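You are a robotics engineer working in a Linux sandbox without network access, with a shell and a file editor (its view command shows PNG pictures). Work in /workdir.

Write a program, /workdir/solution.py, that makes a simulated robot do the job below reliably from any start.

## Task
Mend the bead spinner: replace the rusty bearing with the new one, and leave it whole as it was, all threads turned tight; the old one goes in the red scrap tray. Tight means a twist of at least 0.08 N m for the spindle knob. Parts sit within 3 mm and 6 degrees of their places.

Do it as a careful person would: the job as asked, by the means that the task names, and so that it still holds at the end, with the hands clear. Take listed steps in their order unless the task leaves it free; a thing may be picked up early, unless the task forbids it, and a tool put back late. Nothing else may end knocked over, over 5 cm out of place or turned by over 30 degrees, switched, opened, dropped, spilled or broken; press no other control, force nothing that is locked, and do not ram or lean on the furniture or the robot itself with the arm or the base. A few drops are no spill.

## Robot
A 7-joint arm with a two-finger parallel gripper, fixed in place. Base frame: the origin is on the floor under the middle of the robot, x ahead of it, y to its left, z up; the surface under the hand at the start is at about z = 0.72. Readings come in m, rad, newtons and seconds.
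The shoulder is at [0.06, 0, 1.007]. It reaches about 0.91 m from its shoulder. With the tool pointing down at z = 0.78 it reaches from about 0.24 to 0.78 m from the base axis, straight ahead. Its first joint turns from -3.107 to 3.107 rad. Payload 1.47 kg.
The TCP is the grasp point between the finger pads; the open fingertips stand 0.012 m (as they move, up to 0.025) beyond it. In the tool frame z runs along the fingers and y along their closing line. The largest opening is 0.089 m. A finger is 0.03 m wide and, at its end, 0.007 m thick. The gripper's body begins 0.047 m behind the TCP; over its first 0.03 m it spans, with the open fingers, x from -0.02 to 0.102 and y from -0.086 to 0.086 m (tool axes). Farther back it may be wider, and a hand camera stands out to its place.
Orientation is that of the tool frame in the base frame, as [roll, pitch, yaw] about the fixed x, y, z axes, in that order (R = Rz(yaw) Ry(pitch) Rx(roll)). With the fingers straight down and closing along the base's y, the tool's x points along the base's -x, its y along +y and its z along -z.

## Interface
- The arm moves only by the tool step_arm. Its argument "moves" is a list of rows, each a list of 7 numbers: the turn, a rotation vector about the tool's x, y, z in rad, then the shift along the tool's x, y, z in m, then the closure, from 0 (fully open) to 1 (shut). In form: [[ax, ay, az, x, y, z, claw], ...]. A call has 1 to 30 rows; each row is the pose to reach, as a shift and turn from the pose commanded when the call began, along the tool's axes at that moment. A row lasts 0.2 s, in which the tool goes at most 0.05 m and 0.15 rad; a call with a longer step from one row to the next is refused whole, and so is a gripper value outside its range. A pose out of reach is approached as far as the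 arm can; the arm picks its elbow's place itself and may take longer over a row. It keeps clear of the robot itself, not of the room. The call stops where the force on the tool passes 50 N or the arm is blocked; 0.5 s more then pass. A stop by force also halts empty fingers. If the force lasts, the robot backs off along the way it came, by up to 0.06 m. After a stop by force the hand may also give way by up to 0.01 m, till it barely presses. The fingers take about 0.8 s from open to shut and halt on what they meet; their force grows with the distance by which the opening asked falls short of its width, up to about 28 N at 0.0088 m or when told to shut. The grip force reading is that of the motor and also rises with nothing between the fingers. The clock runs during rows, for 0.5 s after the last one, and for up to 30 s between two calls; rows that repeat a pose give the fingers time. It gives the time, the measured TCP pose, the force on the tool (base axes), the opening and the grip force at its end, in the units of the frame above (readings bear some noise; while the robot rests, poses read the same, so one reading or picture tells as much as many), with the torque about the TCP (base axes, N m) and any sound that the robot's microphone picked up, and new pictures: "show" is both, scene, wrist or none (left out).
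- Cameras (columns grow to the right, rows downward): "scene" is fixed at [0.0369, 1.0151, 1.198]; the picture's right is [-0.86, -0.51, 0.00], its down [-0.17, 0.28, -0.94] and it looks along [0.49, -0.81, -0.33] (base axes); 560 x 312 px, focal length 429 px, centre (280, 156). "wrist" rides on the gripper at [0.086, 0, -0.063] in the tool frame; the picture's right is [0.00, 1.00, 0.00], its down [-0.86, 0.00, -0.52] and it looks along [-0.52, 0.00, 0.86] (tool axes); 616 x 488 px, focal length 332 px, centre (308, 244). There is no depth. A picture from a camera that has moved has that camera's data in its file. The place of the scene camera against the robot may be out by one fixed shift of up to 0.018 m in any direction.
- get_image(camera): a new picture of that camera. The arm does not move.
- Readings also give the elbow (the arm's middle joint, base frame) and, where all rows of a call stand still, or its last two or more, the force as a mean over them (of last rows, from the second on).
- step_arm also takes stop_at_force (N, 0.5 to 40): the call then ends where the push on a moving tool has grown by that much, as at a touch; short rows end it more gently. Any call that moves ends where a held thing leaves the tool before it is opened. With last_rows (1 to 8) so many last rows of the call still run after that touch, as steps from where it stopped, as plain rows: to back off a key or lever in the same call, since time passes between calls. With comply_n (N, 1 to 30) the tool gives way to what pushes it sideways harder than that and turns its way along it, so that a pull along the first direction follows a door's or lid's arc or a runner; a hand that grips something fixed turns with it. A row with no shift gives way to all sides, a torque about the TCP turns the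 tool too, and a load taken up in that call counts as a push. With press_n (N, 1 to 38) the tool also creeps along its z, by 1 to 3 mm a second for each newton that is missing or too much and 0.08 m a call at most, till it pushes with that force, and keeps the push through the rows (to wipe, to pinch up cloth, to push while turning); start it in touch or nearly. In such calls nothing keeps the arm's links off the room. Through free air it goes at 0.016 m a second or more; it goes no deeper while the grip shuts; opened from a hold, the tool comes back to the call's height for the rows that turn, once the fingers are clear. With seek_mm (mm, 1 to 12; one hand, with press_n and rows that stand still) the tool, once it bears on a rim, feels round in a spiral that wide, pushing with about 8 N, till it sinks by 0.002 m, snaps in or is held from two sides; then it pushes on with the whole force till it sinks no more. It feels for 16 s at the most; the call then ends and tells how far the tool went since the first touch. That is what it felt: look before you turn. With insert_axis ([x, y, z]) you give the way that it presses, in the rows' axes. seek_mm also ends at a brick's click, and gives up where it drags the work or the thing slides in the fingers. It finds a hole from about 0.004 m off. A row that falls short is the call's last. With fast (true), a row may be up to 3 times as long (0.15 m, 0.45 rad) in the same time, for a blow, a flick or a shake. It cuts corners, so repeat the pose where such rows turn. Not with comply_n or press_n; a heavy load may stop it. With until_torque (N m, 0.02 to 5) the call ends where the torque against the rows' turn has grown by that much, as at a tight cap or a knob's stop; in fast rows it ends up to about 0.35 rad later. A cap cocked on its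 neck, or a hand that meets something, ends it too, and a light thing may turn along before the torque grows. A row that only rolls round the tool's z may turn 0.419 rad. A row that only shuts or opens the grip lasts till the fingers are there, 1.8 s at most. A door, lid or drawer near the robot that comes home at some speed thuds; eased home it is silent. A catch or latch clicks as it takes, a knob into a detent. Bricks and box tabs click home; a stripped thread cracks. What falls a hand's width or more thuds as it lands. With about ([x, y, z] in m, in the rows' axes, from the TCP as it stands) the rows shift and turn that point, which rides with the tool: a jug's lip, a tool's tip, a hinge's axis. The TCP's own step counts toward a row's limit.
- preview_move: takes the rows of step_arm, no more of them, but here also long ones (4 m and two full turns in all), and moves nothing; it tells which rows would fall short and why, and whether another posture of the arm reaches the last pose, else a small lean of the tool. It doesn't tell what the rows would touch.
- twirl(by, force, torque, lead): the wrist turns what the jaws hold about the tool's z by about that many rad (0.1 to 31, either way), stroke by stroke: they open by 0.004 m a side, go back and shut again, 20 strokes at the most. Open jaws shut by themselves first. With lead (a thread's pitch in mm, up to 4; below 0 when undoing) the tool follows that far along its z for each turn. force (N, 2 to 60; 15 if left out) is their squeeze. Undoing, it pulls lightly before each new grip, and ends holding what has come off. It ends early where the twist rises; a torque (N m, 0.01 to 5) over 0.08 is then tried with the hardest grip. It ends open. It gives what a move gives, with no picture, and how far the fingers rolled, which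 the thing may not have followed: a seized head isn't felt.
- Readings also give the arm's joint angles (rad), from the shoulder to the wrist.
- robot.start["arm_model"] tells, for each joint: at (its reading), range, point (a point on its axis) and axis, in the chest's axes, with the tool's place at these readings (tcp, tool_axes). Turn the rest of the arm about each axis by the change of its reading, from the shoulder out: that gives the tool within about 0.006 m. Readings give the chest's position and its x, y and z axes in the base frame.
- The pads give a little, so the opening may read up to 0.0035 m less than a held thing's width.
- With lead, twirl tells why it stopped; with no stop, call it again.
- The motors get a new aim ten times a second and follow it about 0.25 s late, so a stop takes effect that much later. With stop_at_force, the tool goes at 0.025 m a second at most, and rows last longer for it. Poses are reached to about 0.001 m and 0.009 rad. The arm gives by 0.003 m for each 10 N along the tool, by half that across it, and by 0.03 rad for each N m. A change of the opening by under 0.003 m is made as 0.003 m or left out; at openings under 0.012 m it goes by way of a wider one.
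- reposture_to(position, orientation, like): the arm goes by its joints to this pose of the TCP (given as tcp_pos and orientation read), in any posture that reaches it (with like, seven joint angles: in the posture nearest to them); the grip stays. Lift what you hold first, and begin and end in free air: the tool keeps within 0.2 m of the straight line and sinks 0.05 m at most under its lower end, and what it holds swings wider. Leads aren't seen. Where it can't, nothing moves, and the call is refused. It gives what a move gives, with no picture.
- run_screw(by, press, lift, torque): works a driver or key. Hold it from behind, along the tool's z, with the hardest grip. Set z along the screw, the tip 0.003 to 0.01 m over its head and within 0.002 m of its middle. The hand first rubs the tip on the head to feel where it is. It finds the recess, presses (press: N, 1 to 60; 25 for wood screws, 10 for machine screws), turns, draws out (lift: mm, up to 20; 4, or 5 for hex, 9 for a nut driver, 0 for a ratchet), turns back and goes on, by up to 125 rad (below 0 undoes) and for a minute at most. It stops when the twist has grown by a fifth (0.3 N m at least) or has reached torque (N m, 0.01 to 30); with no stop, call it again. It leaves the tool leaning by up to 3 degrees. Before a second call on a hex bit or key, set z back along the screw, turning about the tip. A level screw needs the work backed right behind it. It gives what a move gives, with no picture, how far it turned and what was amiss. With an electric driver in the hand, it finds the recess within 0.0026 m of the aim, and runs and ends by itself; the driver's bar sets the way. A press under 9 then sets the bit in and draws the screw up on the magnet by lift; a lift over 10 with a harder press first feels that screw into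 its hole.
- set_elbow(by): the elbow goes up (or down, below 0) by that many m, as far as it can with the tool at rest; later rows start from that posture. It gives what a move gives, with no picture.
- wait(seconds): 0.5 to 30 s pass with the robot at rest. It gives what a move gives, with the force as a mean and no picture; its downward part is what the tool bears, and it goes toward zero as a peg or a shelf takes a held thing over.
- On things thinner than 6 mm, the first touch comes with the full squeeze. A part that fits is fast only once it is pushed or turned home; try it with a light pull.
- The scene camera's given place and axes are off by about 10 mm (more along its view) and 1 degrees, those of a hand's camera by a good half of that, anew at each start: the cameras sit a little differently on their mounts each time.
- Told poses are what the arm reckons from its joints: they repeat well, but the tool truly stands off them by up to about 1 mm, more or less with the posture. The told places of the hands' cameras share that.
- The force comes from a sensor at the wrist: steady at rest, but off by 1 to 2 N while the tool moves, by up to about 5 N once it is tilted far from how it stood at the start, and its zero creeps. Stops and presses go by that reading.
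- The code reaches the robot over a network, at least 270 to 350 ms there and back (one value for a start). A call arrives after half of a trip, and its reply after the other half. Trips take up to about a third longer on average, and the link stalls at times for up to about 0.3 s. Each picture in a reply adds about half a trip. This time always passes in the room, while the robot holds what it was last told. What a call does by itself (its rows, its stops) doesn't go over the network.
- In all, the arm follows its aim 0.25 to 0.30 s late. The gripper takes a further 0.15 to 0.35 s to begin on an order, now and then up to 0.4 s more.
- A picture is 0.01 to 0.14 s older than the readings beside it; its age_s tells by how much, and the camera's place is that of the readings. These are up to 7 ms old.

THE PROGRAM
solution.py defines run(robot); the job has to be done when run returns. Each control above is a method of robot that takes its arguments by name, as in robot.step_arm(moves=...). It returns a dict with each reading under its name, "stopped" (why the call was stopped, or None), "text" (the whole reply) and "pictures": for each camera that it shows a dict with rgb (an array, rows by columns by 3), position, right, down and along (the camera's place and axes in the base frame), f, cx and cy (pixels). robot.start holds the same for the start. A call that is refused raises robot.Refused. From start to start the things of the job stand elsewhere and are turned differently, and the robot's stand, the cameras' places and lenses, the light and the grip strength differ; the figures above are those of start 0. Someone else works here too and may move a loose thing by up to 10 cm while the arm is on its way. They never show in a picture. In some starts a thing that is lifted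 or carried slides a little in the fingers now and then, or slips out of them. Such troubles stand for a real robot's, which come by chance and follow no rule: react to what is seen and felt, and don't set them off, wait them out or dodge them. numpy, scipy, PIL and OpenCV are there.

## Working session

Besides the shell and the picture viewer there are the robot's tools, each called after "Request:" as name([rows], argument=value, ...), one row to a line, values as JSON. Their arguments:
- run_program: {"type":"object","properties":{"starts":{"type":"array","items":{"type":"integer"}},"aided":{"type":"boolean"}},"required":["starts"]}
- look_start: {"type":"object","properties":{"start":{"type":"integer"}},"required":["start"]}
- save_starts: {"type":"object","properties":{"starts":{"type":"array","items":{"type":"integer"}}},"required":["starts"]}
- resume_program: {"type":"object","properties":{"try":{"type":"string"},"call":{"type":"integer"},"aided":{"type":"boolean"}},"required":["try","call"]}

Start 0 reads:
time_s: 0.0
tcp_pos: [0.4274, 0.1776, 1.0414]
orientation: [3.14, 0.0, 3.142]
ft_force: [0.0, 0.0, 0.0]
torque: [0.0, 0.0, 0.0]
grip_width: 0.0889
grip_force: 0.1
joint angles: [1.319, -0.344, -0.747, 2.073, -0.237, 1.332, -2.482]
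elbow: [0.0789, -0.07, 1.2961]
chest position: [-0.0, 0.0, 1.007]
chest axes: [[1.0, 0.0, 0.0], [0.0, 1.0, 0.0], [0.0, 0.0, 1.0]]
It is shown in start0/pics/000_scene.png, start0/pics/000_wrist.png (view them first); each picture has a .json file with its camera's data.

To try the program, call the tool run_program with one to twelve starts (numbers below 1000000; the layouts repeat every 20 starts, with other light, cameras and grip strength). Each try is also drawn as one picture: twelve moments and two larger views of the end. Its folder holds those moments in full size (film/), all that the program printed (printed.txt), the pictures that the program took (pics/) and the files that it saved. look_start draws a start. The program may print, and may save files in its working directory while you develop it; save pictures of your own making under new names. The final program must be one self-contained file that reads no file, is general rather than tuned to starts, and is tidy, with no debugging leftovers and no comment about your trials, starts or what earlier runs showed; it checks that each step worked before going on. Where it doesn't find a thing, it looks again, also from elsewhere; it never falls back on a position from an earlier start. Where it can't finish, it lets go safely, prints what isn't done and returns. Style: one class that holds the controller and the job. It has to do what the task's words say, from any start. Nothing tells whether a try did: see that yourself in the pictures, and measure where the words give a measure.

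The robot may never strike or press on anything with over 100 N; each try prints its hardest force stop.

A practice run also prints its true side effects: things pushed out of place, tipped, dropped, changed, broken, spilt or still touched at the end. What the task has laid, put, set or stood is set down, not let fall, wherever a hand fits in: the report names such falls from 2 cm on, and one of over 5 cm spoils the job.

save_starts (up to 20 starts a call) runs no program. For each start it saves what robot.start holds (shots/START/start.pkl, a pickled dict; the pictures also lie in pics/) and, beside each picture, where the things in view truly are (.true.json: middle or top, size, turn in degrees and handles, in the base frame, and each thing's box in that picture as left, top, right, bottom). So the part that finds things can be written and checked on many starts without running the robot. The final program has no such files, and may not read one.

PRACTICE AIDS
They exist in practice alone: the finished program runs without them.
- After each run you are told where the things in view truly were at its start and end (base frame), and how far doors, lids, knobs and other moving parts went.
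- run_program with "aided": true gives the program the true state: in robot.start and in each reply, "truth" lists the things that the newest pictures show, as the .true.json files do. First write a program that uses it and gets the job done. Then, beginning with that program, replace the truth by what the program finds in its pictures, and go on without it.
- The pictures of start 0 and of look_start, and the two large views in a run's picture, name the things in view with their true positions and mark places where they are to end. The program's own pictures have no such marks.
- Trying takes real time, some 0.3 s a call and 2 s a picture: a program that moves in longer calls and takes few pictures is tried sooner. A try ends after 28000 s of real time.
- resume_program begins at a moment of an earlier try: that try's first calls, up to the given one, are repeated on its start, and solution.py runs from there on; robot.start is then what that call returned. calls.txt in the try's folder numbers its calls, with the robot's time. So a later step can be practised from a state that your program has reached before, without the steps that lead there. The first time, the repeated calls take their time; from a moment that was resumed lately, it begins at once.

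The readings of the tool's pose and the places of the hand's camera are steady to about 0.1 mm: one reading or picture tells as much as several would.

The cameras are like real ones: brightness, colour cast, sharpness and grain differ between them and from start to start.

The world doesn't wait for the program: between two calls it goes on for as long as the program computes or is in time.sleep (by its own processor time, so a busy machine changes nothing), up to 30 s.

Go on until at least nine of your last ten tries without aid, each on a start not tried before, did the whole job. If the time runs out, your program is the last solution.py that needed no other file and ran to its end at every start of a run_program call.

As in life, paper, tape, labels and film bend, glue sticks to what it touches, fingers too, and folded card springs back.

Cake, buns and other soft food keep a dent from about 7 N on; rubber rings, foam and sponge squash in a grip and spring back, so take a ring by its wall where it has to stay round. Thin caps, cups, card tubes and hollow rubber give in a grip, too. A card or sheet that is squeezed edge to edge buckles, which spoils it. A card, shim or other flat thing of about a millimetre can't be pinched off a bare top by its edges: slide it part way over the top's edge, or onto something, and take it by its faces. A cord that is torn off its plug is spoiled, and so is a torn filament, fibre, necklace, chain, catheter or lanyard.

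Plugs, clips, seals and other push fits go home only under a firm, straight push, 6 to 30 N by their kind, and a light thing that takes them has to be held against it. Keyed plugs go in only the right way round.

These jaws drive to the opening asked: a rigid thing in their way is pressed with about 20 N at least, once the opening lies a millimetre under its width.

```bash
cd /workdir; ls -laR . | head -50; cat start0/pics/*.json; nproc; free -g; python3 -c "import cv2, scipy, numpy; print(cv2.__version__, scipy.__version__, numpy.__version__)"
```

```text
.:
total 16
drwxr-xr-x  4 agent agent 4096 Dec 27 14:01 .
drwxr-xr-x 22 root  root  4096 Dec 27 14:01 ..
drwxr-xr-x  2 agent agent 4096 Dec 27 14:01 pics
drwxr-xr-x  3 agent agent 4096 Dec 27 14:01 start0

./pics:
total 8
drwxr-xr-x 2 agent agent 4096 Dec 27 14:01 .
drwxr-xr-x 4 agent agent 4096 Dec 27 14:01 ..

./start0:
total 12
drwxr-xr-x 3 agent agent 4096 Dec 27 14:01 .
drwxr-xr-x 4 agent agent 4096 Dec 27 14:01 ..
drwxr-xr-x 2 agent agent 4096 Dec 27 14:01 pics

./start0/pics:
total 720
drwxr-xr-x 2 agent agent   4096 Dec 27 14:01 .
drwxr-xr-x 3 agent agent   4096 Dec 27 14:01 ..
-rw-r--r-- 1 agent agent    196 Jan  1  1970 000_scene.json
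-rw-r--r-- 1 agent agent 283279 Jan  1  1970 000_scene.png
-rw-r--r-- 1 agent agent    194 Jan  1  1970 000_wrist.json
-rw-r--r-- 1 agent agent 430103 Jan  1  1970 000_wrist.png
{"position": [0.0369, 1.0151, 1.198], "right": [-0.8576, -0.5143, 0.0], "down": [-0.1681, 0.2804, -0.945], "along": [0.486, -0.8105, -0.3269], "f": 428.6, "cx": 280.0, "cy": 156.0, "age_s": 0.125}{"position": [0.3419, 0.1779, 1.1034], "right": [0.0006, 1.0, 0.0015], "down": [0.8554, -0.0012, 0.5179], "along": [0.518, 0.0009, -0.8554], "f": 332.1, "cx": 308.0, "cy": 244.0, "age_s": 0.099}2
               total        used        free      shared  buff/cache   available
Mem:               3           0           3           0           0           3
Swap:              0           0           0
4.12.0 1.16.1 2.3.5
```

View /workdir/start0/pics/000_scene.png

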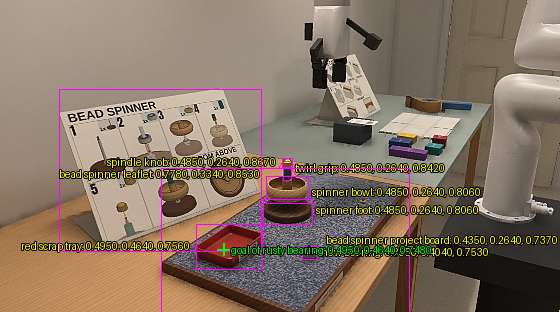

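View /workdir/start0/pics/000_wrist.png

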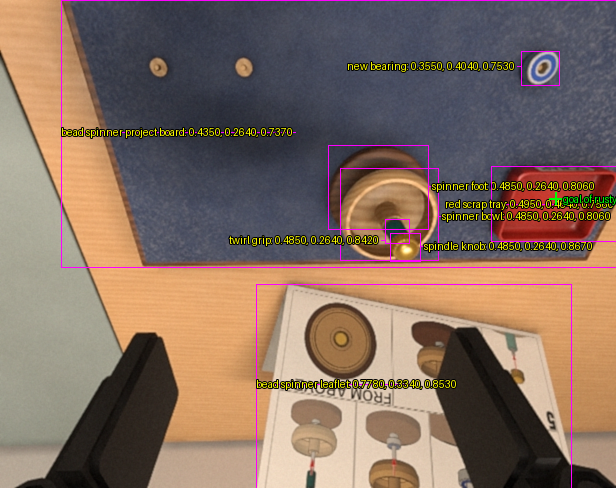

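Request:
save_starts(starts=[0,1,2,3,4,5,6,7,8,9,10,11,12,13,14,15,16,17,18,19])

```text
shots/0: start.pkl, pics/000_scene.true.json, pics/000_wrist.true.json
shots/1: start.pkl, pics/000_scene.true.json, pics/000_wrist.true.json
shots/2: start.pkl, pics/000_scene.true.json, pics/000_wrist.true.json
shots/3: start.pkl, pics/000_scene.true.json, pics/000_wrist.true.json
shots/4: start.pkl, pics/000_scene.true.json, pics/000_wrist.true.json
shots/5: start.pkl, pics/000_scene.true.json, pics/000_wrist.true.json
shots/6: start.pkl, pics/000_scene.true.json, pics/000_wrist.true.json
shots/7: start.pkl, pics/000_scene.true.json, pics/000_wrist.true.json
shots/8: start.pkl, pics/000_scene.true.json, pics/000_wrist.true.json
shots/9: start.pkl, pics/000_scene.true.json, pics/000_wrist.true.json
shots/10: start.pkl, pics/000_scene.true.json, pics/000_wrist.true.json
shots/11: start.pkl, pics/000_scene.true.json, pics/000_wrist.true.json
shots/12: start.pkl, pics/000_scene.true.json, pics/000_wrist.true.json
shots/13: start.pkl, pics/000_scene.true.json, pics/000_wrist.true.json
shots/14: start.pkl, pics/000_scene.true.json, pics/000_wrist.true.json
shots/15: start.pkl, pics/000_scene.true.json, pics/000_wrist.true.json
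shots/16: start.pkl, pics/000_scene.true.json, pics/000_wrist.true.json
shots/17: start.pkl, pics/000_scene.true.json, pics/000_wrist.true.json
shots/18: start.pkl, pics/000_scene.true.json, pics/000_wrist.true.json
shots/19: start.pkl, pics/000_scene.true.json, pics/000_wrist.true.json
```

```bash
cd /workdir; ls -R shots/0; cat shots/0/pics/*.true.json; python3 -c "
import pickle
d=pickle.load(open('shots/0/start.pkl','rb'))
for k,v in d.items():
    if k!='pictures': print(k, v)
print(d['pictures']['wrist'].keys())
"
```

```text
shots/0:
pics
start.pkl

shots/0/pics:
000_scene.json
000_scene.png
000_scene.true.json
000_wrist.json
000_wrist.png
000_wrist.true.json
{"time_s": 0.0, "things": [{"name": "new bearing", "centre": [0.355, 0.404, 0.753], "size": [0.028, 0.028, 0.011], "yaw": -90.0, "tilt": 0, "foot_top_z": [0.748, 0.759], "box": [302, 246, 317, 259]}, {"name": "spinner bowl", "centre": [0.485, 0.264, 0.806], "size": [0.096, 0.096, 0.042], "yaw": -90.0, "tilt": 0, "foot_top_z": [0.785, 0.827], "box": [266, 176, 308, 203]}, {"name": "twirl grip", "centre": [0.485, 0.264, 0.842], "size": [0.018, 0.018, 0.03], "yaw": -90.0, "tilt": 0, "foot_top_z": [0.827, 0.857], "box": [283, 167, 291, 180]}, {"name": "spindle knob", "centre": [0.485, 0.264, 0.867], "size": [0.022, 0.022, 0.017], "yaw": -90.0, "tilt": 0, "foot_top_z": [0.858, 0.875], "box": [282, 158, 292, 168]}, {"name": "red scrap tray", "top": [0.495, 0.464, 0.748], "size": [0.1, 0.076], "yaw": 90.0}, {"name": "spinner foot", "centre": [0.485, 0.264, 0.806], "size": [0.112, 0.112, 0.124], "yaw": -90.0, "tilt": 0, "foot_top_z": [0.744, 0.868], "box": [263, 199, 312, 224]}, {"name": "bead spinner project board", "centre": [0.435, 0.264, 0.737], "size": [0.59, 0.3, 0.034], "yaw": -90.0, "tilt": 0, "foot_top_z":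 [0.72, 0.754], "box": [161, 168, 409, 312]}, {"name": "red scrap tray", "centre": [0.495, 0.464, 0.756], "size": [0.11, 0.085, 0.024], "yaw": -90.0, "tilt": 0, "foot_top_z": [0.744, 0.768], "box": [196, 224, 262, 269]}, {"name": "bead spinner leaflet", "centre": [0.778, 0.334, 0.853], "size": [0.42, 0.193, 0.265], "yaw": -105.0, "tilt": 0, "foot_top_z": [0.72, 0.985], "box": [59, 89, 261, 251]}]}{"time_s": 0.0, "things": [{"name": "new bearing", "centre": [0.355, 0.404, 0.753], "size": [0.028, 0.028, 0.011], "yaw": -90.0, "tilt": 0, "foot_top_z": [0.748, 0.759], "box": [521, 51, 559, 85]}, {"name": "spinner bowl", "centre": [0.485, 0.264, 0.806], "size": [0.096, 0.096, 0.042], "yaw": -90.0, "tilt": 0, "foot_top_z": [0.785, 0.827], "box": [340, 168, 438, 260]}, {"name": "twirl grip", "centre": [0.485, 0.264, 0.842], "size": [0.018, 0.018, 0.03], "yaw": -90.0, "tilt": 0, "foot_top_z": [0.827, 0.857], "box": [385, 219, 409, 243]}, {"name": "spindle knob", "centre": [0.485, 0.264, 0.867], "size": [0.022, 0.022, 0.017], "yaw": -90.0, "tilt": 0, "foot_top_z": [0.858, 0.875], "box": [390, 233, 420, 261]}, {"name": "red scrap tray", "top": [0.495, 0.464, 0.748], "size": [0.1, 0.076], "yaw": 90.0}, {"name": "spinner foot", "centre": [0.485, 0.264, 0.806], "size": [0.112, 0.112, 0.124], "yaw": -90.0, "tilt": 0, "foot_top_z": [0.744, 0.868], "box": [328, 145, 428, 229]}, {"name": "bead spinner project board", "centre": [0.435, 0.264, 0.737], "size": [0.59, 0.3, 0.034], "yaw": -90.0, "tilt": 0, "foot_top_z": [0.72, 0.754], "box": [61, 0, 616, 267]}, {"name": "red scrap tray", "centre": [0.495, 0.464, 0.756], "size": [0.11, 0.085, 0.024], "yaw": -90.0, "tilt": 0, "foot_top_z": [0.744, 0.768], "box": [491, 166, 616, 241]}, {"name": "bead spinner leaflet", "centre": [0.778, 0.334, 0.853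], "size": [0.42, 0.193, 0.265], "yaw": -105.0, "tilt": 0, "foot_top_z": [0.72, 0.985], "box": [256, 284, 571, 488]}]}stopped None
text time_s: 0.0
tcp_pos: [0.4274, 0.1776, 1.0414]
orientation: [3.14, 0.0, 3.142]
ft_force: [0.0, 0.0, 0.0]
torque: [0.0, 0.0, 0.0]
grip_width: 0.0889
grip_force: 0.1
joint angles: [1.319, -0.344, -0.747, 2.073, -0.237, 1.332, -2.482]
elbow: [0.0789, -0.07, 1.2961]
chest position: [-0.0, 0.0, 1.007]
chest axes: [[1.0, 0.0, 0.0], [0.0, 1.0, 0.0], [0.0, 0.0, 1.0]]
time_s 0.0
tcp_pos [0.4274, 0.1776, 1.0414]
orientation [3.14, 0.0, 3.142]
ft_force [0.0, 0.0, 0.0]
torque [0.0, 0.0, 0.0]
grip_width 0.0889
grip_force 0.1
joint angles [1.319, -0.344, -0.747, 2.073, -0.237, 1.332, -2.482]
elbow [0.0789, -0.07, 1.2961]
chest position [-0.0, 0.0, 1.007]
chest axes [[1.0, 0.0, 0.0], [0.0, 1.0, 0.0], [0.0, 0.0, 1.0]]
arm_model {'at': [1.31929, -0.34435, -0.74735, 2.07328, -0.23789, 1.33116, -2.48133], 'range': [[-3.05433, 3.05433], [-2.02458, 2.05949], [-3.05433, 3.05433], [-0.05236, 3.15905], [-3.05433, 3.05433], [-1.65806, 3.10669], [-3.05433, 3.05433]], 'point': [[0.06, 0.0, 0.0], [0.06, 0.0, 0.0], [0.0354, -0.0958, 0.2758], [0.079, -0.0696, 0.2888], [0.3673, 0.1308, 0.281], [0.3673, 0.1308, 0.281], [0.4274, 0.1774, 0.1841]], 'axis': [[0.0, 0.0, 1.0], [-0.9686, 0.2488, 0.0], [-0.084, -0.327, 0.9413], [-0.5513, 0.8022, 0.2295], [0.7679, 0.5953, -0.2364], [-0.6126, 0.7904, 0.0005], [0.0005, 0.001, -1.0]], 'slides': [False, False, False, False, False, False, False], 'tcp': [0.4275, 0.1776, 0.0343], 'tool_axes': [[-1.0, 0.0008, -0.0005], [0.0008, 1.0, 0.001], [0.0005, 0.001, -1.0]]}
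dict_keys(['position', 'right', 'down', 'along', 'f', 'cx', 'cy', 'age_s', 'rgb'])
```

```bash
cd /workdir; mkdir -p v; cat > mont.py <<'E'
import pickle, numpy as np, cv2, sys
for cam in ['scene','wrist']:
    ims=[pickle.load(open(f'shots/{i}/start.pkl','rb'))['pictures'][cam]['rgb'] for i in range(20)]
    for h in range(2):
        sub=ims[h*10:h*10+10]+[np.zeros_like(ims[0])]*2
        rows=[np.hstack(sub[r*3:r*3+3]) for r in range(4)]
        cv2.imwrite(f'v/m_{cam}{h}.png',np.vstack(rows)[:,:,::-1])
E
python3 mont.py; python3 -c "
import json
for i in range(20):
    print(i)
    seen={}
    for c in ['scene','wrist']:
        t=json.load(open(f'shots/{i}/pics/000_{c}.true.json'))
        t=t if isinstance(t,list) else t.get('things',t)
        for o in t:
            seen.setdefault(o['name'],o)
    for n,o in seen.items(): print('  ',{k:v for k,v in o.items() if k!='box'})
" | head -80
```

```text
0
   {'name': 'new bearing', 'centre': [0.355, 0.404, 0.753], 'size': [0.028, 0.028, 0.011], 'yaw': -90.0, 'tilt': 0, 'foot_top_z': [0.748, 0.759]}
   {'name': 'spinner bowl', 'centre': [0.485, 0.264, 0.806], 'size': [0.096, 0.096, 0.042], 'yaw': -90.0, 'tilt': 0, 'foot_top_z': [0.785, 0.827]}
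   {'name': 'twirl grip', 'centre': [0.485, 0.264, 0.842], 'size': [0.018, 0.018, 0.03], 'yaw': -90.0, 'tilt': 0, 'foot_top_z': [0.827, 0.857]}
   {'name': 'spindle knob', 'centre': [0.485, 0.264, 0.867], 'size': [0.022, 0.022, 0.017], 'yaw': -90.0, 'tilt': 0, 'foot_top_z': [0.858, 0.875]}
   {'name': 'red scrap tray', 'top': [0.495, 0.464, 0.748], 'size': [0.1, 0.076], 'yaw': 90.0}
   {'name': 'spinner foot', 'centre': [0.485, 0.264, 0.806], 'size': [0.112, 0.112, 0.124], 'yaw': -90.0, 'tilt': 0, 'foot_top_z': [0.744, 0.868]}
   {'name': 'bead spinner project board', 'centre': [0.435, 0.264, 0.737], 'size': [0.59, 0.3, 0.034], 'yaw': -90.0, 'tilt': 0, 'foot_top_z': [0.72, 0.754]}
   {'name': 'bead spinner leaflet', 'centre': [0.778, 0.334, 0.853], 'size': [0.42, 0.193, 0.265], 'yaw': -105.0, 'tilt': 0, 'foot_top_z': [0.72, 0.985]}
1
   {'name': 'new bearing', 'centre': [0.305, 0.304, 0.753], 'size': [0.028, 0.028, 0.011], 'yaw': -90.0, 'tilt': 0, 'foot_top_z': [0.748, 0.759]}
   {'name': 'spinner bowl', 'centre': [0.435, 0.164, 0.806], 'size': [0.096, 0.096, 0.042], 'yaw': -90.0, 'tilt': 0, 'foot_top_z': [0.785, 0.827]}
   {'name': 'twirl grip', 'centre': [0.435, 0.164, 0.842], 'size': [0.018, 0.018, 0.03], 'yaw': -90.0, 'tilt': 0, 'foot_top_z': [0.827, 0.857]}
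   {'name': 'spindle knob', 'centre': [0.435, 0.164, 0.867], 'size': [0.022, 0.022, 0.017], 'yaw': -90.0, 'tilt': 0, 'foot_top_z': [0.858, 0.875]}
   {'name': 'red scrap tray', 'top': [0.445, 0.364, 0.748], 'size': [0.1, 0.076], 'yaw': 90.0}
   {'name': 'spinner foot', 'centre': [0.435, 0.164, 0.806], 'size': [0.112, 0.112, 0.124], 'yaw': -90.0, 'tilt': 0, 'foot_top_z': [0.744, 0.868]}
   {'name': 'bead spinner project board', 'centre': [0.385, 0.164, 0.737], 'size': [0.59, 0.3, 0.034], 'yaw': -90.0, 'tilt': 0, 'foot_top_z': [0.72, 0.754]}
2
   {'name': 'new bearing', 'centre': [0.355, 0.454, 0.753], 'size': [0.028, 0.028, 0.011], 'yaw': -90.0, 'tilt': 0, 'foot_top_z': [0.748, 0.759]}
   {'name': 'spinner bowl', 'centre': [0.485, 0.314, 0.806], 'size': [0.096, 0.096, 0.042], 'yaw': -90.0, 'tilt': 0, 'foot_top_z': [0.785, 0.827]}
   {'name': 'twirl grip', 'centre': [0.485, 0.314, 0.842], 'size': [0.018, 0.018, 0.03], 'yaw': -90.0, 'tilt': 0, 'foot_top_z': [0.827, 0.857]}
   {'name': 'spindle knob', 'centre': [0.485, 0.314, 0.867], 'size': [0.022, 0.022, 0.017], 'yaw': -90.0, 'tilt': 0, 'foot_top_z': [0.858, 0.875]}
   {'name': 'red scrap tray', 'top': [0.495, 0.514, 0.748], 'size': [0.1, 0.076], 'yaw': 90.0}
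   {'name': 'spinner foot', 'centre': [0.485, 0.314, 0.806], 'size': [0.112, 0.112, 0.124], 'yaw': -90.0, 'tilt': 0, 'foot_top_z': [0.744, 0.868]}
   {'name': 'bead spinner project board', 'centre': [0.435, 0.314, 0.737], 'size': [0.59, 0.3, 0.034], 'yaw': -90.0, 'tilt': 0, 'foot_top_z': [0.72, 0.754]}
3
   {'name': 'new bearing', 'centre': [0.405, 0.354, 0.753], 'size': [0.028, 0.028, 0.011], 'yaw': -90.0, 'tilt': 0, 'foot_top_z': [0.748, 0.759]}
   {'name': 'spinner bowl', 'centre': [0.535, 0.214, 0.806], 'size': [0.096, 0.096, 0.042], 'yaw': -90.0, 'tilt': 0, 'foot_top_z': [0.785, 0.827]}
   {'name': 'twirl grip', 'centre': [0.535, 0.214, 0.842], 'size': [0.018, 0.018, 0.03], 'yaw': -90.0, 'tilt': 0, 'foot_top_z': [0.827, 0.857]}
   {'name': 'spindle knob', 'centre': [0.535, 0.214, 0.867], 'size': [0.022, 0.022, 0.017], 'yaw': -90.0, 'tilt': 0, 'foot_top_z': [0.858, 0.875]}
   {'name': 'red scrap tray', 'top': [0.545, 0.414, 0.748], 'size': [0.1, 0.076], 'yaw': 90.0}
   {'name': 'spinner foot', 'centre': [0.535, 0.214, 0.806], 'size': [0.112, 0.112, 0.124], 'yaw': -90.0, 'tilt': 0, 'foot_top_z': [0.744, 0.868]}
   {'name': 'bead spinner project board', 'centre': [0.485, 0.214, 0.737], 'size': [0.59, 0.3, 0.034], 'yaw': -90.0, 'tilt': 0, 'foot_top_z': [0.72, 0.754]}
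   {'name': 'bead spinner leaflet', 'centre': [0.808, 0.225, 0.853], 'size': [0.42, 0.193, 0.265], 'yaw': -99.0, 'tilt': 0, 'foot_top_z': [0.72, 0.985]}
4
   {'name': 'new bearing', 'centre': [0.355, 0.354, 0.753], 'size': [0.028, 0.028, 0.011], 'yaw': -90.0, 'tilt': 0, 'foot_top_z': [0.748, 0.759]}
   {'name': 'spinner bowl', 'centre': [0.485, 0.214, 0.806], 'size': [0.096, 0.096, 0.042], 'yaw': -90.0, 'tilt': 0, 'foot_top_z': [0.785, 0.827]}
   {'name': 'twirl grip', 'centre': [0.485, 0.214, 0.842], 'size': [0.018, 0.018, 0.03], 'yaw': -90.0, 'tilt': 0, 'foot_top_z': [0.827, 0.857]}
   {'name': 'spindle knob', 'centre': [0.485, 0.214, 0.867], 'size': [0.022, 0.022, 0.017], 'yaw': -90.0, 'tilt': 0, 'foot_top_z': [0.858, 0.875]}
   {'name': 'red scrap tray', 'top': [0.495, 0.414, 0.748], 'size': [0.1, 0.076], 'yaw': 90.0}
   {'name': 'spinner foot', 'centre': [0.485, 0.214, 0.806], 'size': [0.112, 0.112, 0.124], 'yaw': -90.0, 'tilt': 0, 'foot_top_z': [0.744, 0.868]}
   {'name': 'bead spinner project board', 'centre': [0.435, 0.214, 0.737], 'size': [0.59, 0.3, 0.034], 'yaw': -90.0, 'tilt': 0, 'foot_top_z': [0.72, 0.754]}
   {'name': 'bead spinner leaflet', 'centre': [0.726, 0.315, 0.853], 'size': [0.42, 0.193, 0.265], 'yaw': -87.0, 'tilt': 0, 'foot_top_z': [0.72, 0.985]}
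5
   {'name': 'new bearing', 'centre': [0.355, 0.354, 0.753], 'size': [0.028, 0.028, 0.011], 'yaw': -90.0, 'tilt': 0, 'foot_top_z': [0.748, 0.759]}
   {'name': 'spinner bowl', 'centre': [0.485, 0.214, 0.806], 'size': [0.096, 0.096, 0.042], 'yaw': -90.0, 'tilt': 0, 'foot_top_z': [0.785, 0.827]}
   {'name': 'twirl grip', 'centre': [0.485, 0.214, 0.842], 'size': [0.018, 0.018, 0.03], 'yaw': -90.0, 'tilt': 0, 'foot_top_z': [0.827, 0.857]}
   {'name': 'spindle knob', 'centre': [0.485, 0.214, 0.867], 'size': [0.022, 0.022, 0.017], 'yaw': -90.0, 'tilt': 0, 'foot_top_z': [0.858, 0.875]}
   {'name': 'red scrap tray', 'top': [0.495, 0.414, 0.748], 'size': [0.1, 0.076], 'yaw': 90.0}
   {'name': 'spinner foot', 'centre': [0.485, 0.214, 0.806], 'size': [0.112, 0.112, 0.124], 'yaw': -90.0, 'tilt': 0, 'foot_top_z': [0.744, 0.868]}
   {'name': 'bead spinner project board', 'centre': [0.435, 0.214, 0.737], 'size': [0.59, 0.3, 0.034], 'yaw': -90.0, 'tilt': 0, 'foot_top_z': [0.72, 0.754]}
6
   {'name': 'new bearing', 'centre': [0.355, 0.404, 0.753], 'size': [0.028, 0.028, 0.011], 'yaw': -90.0, 'tilt': 0, 'foot_top_z': [0.748, 0.759]}
   {'name': 'spinner bowl', 'centre': [0.485, 0.264, 0.806], 'size': [0.096, 0.096, 0.042], 'yaw': -90.0, 'tilt': 0, 'foot_top_z': [0.785, 0.827]}
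   {'name': 'twirl grip', 'centre': [0.485, 0.264, 0.842], 'size': [0.018, 0.018, 0.03], 'yaw': -90.0, 'tilt': 0, 'foot_top_z': [0.827, 0.857]}
   {'name': 'spindle knob', 'centre': [0.485, 0.264, 0.867], 'size': [0.022, 0.022, 0.017], 'yaw': -90.0, 'tilt': 0, 'foot_top_z': [0.858, 0.875]}
   {'name': 'red scrap tray', 'top': [0.495, 0.464, 0.748], 'size': [0.1, 0.076], 'yaw': 90.0}
7
   {'name': 'new bearing', 'centre': [0.355, 0.454, 0.753], 'size': [0.028, 0.028, 0.011], 'yaw': -90.0, 'tilt': 0, 'foot_top_z': [0.748, 0.759]}
   {'name': 'spinner bowl', 'centre': [0.485, 0.314, 0.806], 'size': [0.096, 0.096, 0.042], 'yaw': -90.0, 'tilt': 0, 'foot_top_z': [0.785, 0.827]}
   {'name': 'twirl grip', 'centre': [0.485, 0.314, 0.842], 'size': [0.018, 0.018, 0.03], 'yaw': -90.0, 'tilt': 0, 'foot_top_z': [0.827, 0.857]}
   {'name': 'spindle knob', 'centre': [0.485, 0.314, 0.867], 'size': [0.022, 0.022, 0.017], 'yaw': -90.0, 'tilt': 0, 'foot_top_z': [0.858, 0.875]}
   {'name': 'red scrap tray', 'top': [0.495, 0.514, 0.748], 'size': [0.1, 0.076], 'yaw': 90.0}
8
   {'name': 'new bearing', 'centre': [0.355, 0.404, 0.753], 'size': [0.028, 0.028, 0.011], 'yaw': -90.0, 'tilt': 0, 'foot_top_z': [0.748, 0.759]}
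   {'name': 'spinner bowl', 'centre': [0.485, 0.264, 0.806], 'size': [0.096, 0.096, 0.042], 'yaw': -90.0, 'tilt': 0, 'foot_top_z': [0.785, 0.827]}
   {'name': 'twirl grip', 'centre': [0.485, 0.264, 0.842], 'size': [0.018, 0.018, 0.03], 'yaw': -90.0, 'tilt': 0, 'foot_top_z': [0.827, 0.857]}
   {'name': 'spindle knob', 'centre': [0.485, 0.264, 0.867], 'size': [0.022, 0.022, 0.017], 'yaw': -90.0, 'tilt': 0, 'foot_top_z': [0.858, 0.875]}
   {'name': 'red scrap tray', 'top': [0.495, 0.464, 0.748], 'size': [0.1, 0.076], 'yaw': 90.0}
9
   {'name': 'new bearing', 'centre': [0.405, 0.404, 0.753], 'size': [0.028, 0.028, 0.011], 'yaw': -90.0, 'tilt': 0, 'foot_top_z': [0.748, 0.759]}
   {'name': 'spinner bowl', 'centre': [0.535, 0.264, 0.806], 'size': [0.096, 0.096, 0.042], 'yaw': -90.0, 'tilt': 0, 'foot_top_z': [0.785, 0.827]}
   {'name': 'twirl grip', 'centre': [0.535, 0.264, 0.842], 'size': [0.018, 0.018, 0.03], 'yaw': -90.0, 'tilt': 0, 'foot_top_z': [0.827, 0.857]}
   {'name': 'spindle knob', 'centre': [0.535, 0.264, 0.867], 'size': [0.022, 0.022, 0.017], 'yaw': -90.0, 'tilt': 0, 'foot_top_z': [0.858, 0.875]}
   {'name': 'red scrap tray', 'top': [0.545, 0.464, 0.748], 'size': [0.1, 0.076], 'yaw': 90.0}
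10
   {'name': 'new bearing', 'centre': [0.305, 0.304, 0.753], 'size': [0.028, 0.028, 0.011], 'yaw': -90.0, 'tilt': 0, 'foot_top_z': [0.748, 0.759]}
   {'name': 'spinner bowl', 'centre': [0.435, 0.164, 0.806], 'size': [0.096, 0.096, 0.042], 'yaw': -90.0, 'tilt': 0, 'foot_top_z': [0.785, 0.827]}
   {'name': 'twirl grip', 'centre': [0.435, 0.164, 0.842], 'size': [0.018, 0.018, 0.03], 'yaw': -90.0, 'tilt': 0, 'foot_top_z': [0.827, 0.857]}
   {'name': 'spindle knob', 'centre': [0.435, 0.164, 0.867], 'size': [0.022, 0.022, 0.017], 'yaw': -90.0, 'tilt': 0, 'foot_top_z': [0.858, 0.875]}Exception ignored on flushing sys.stdout:
BrokenPipeError: [Errno 32] Broken pipe
```

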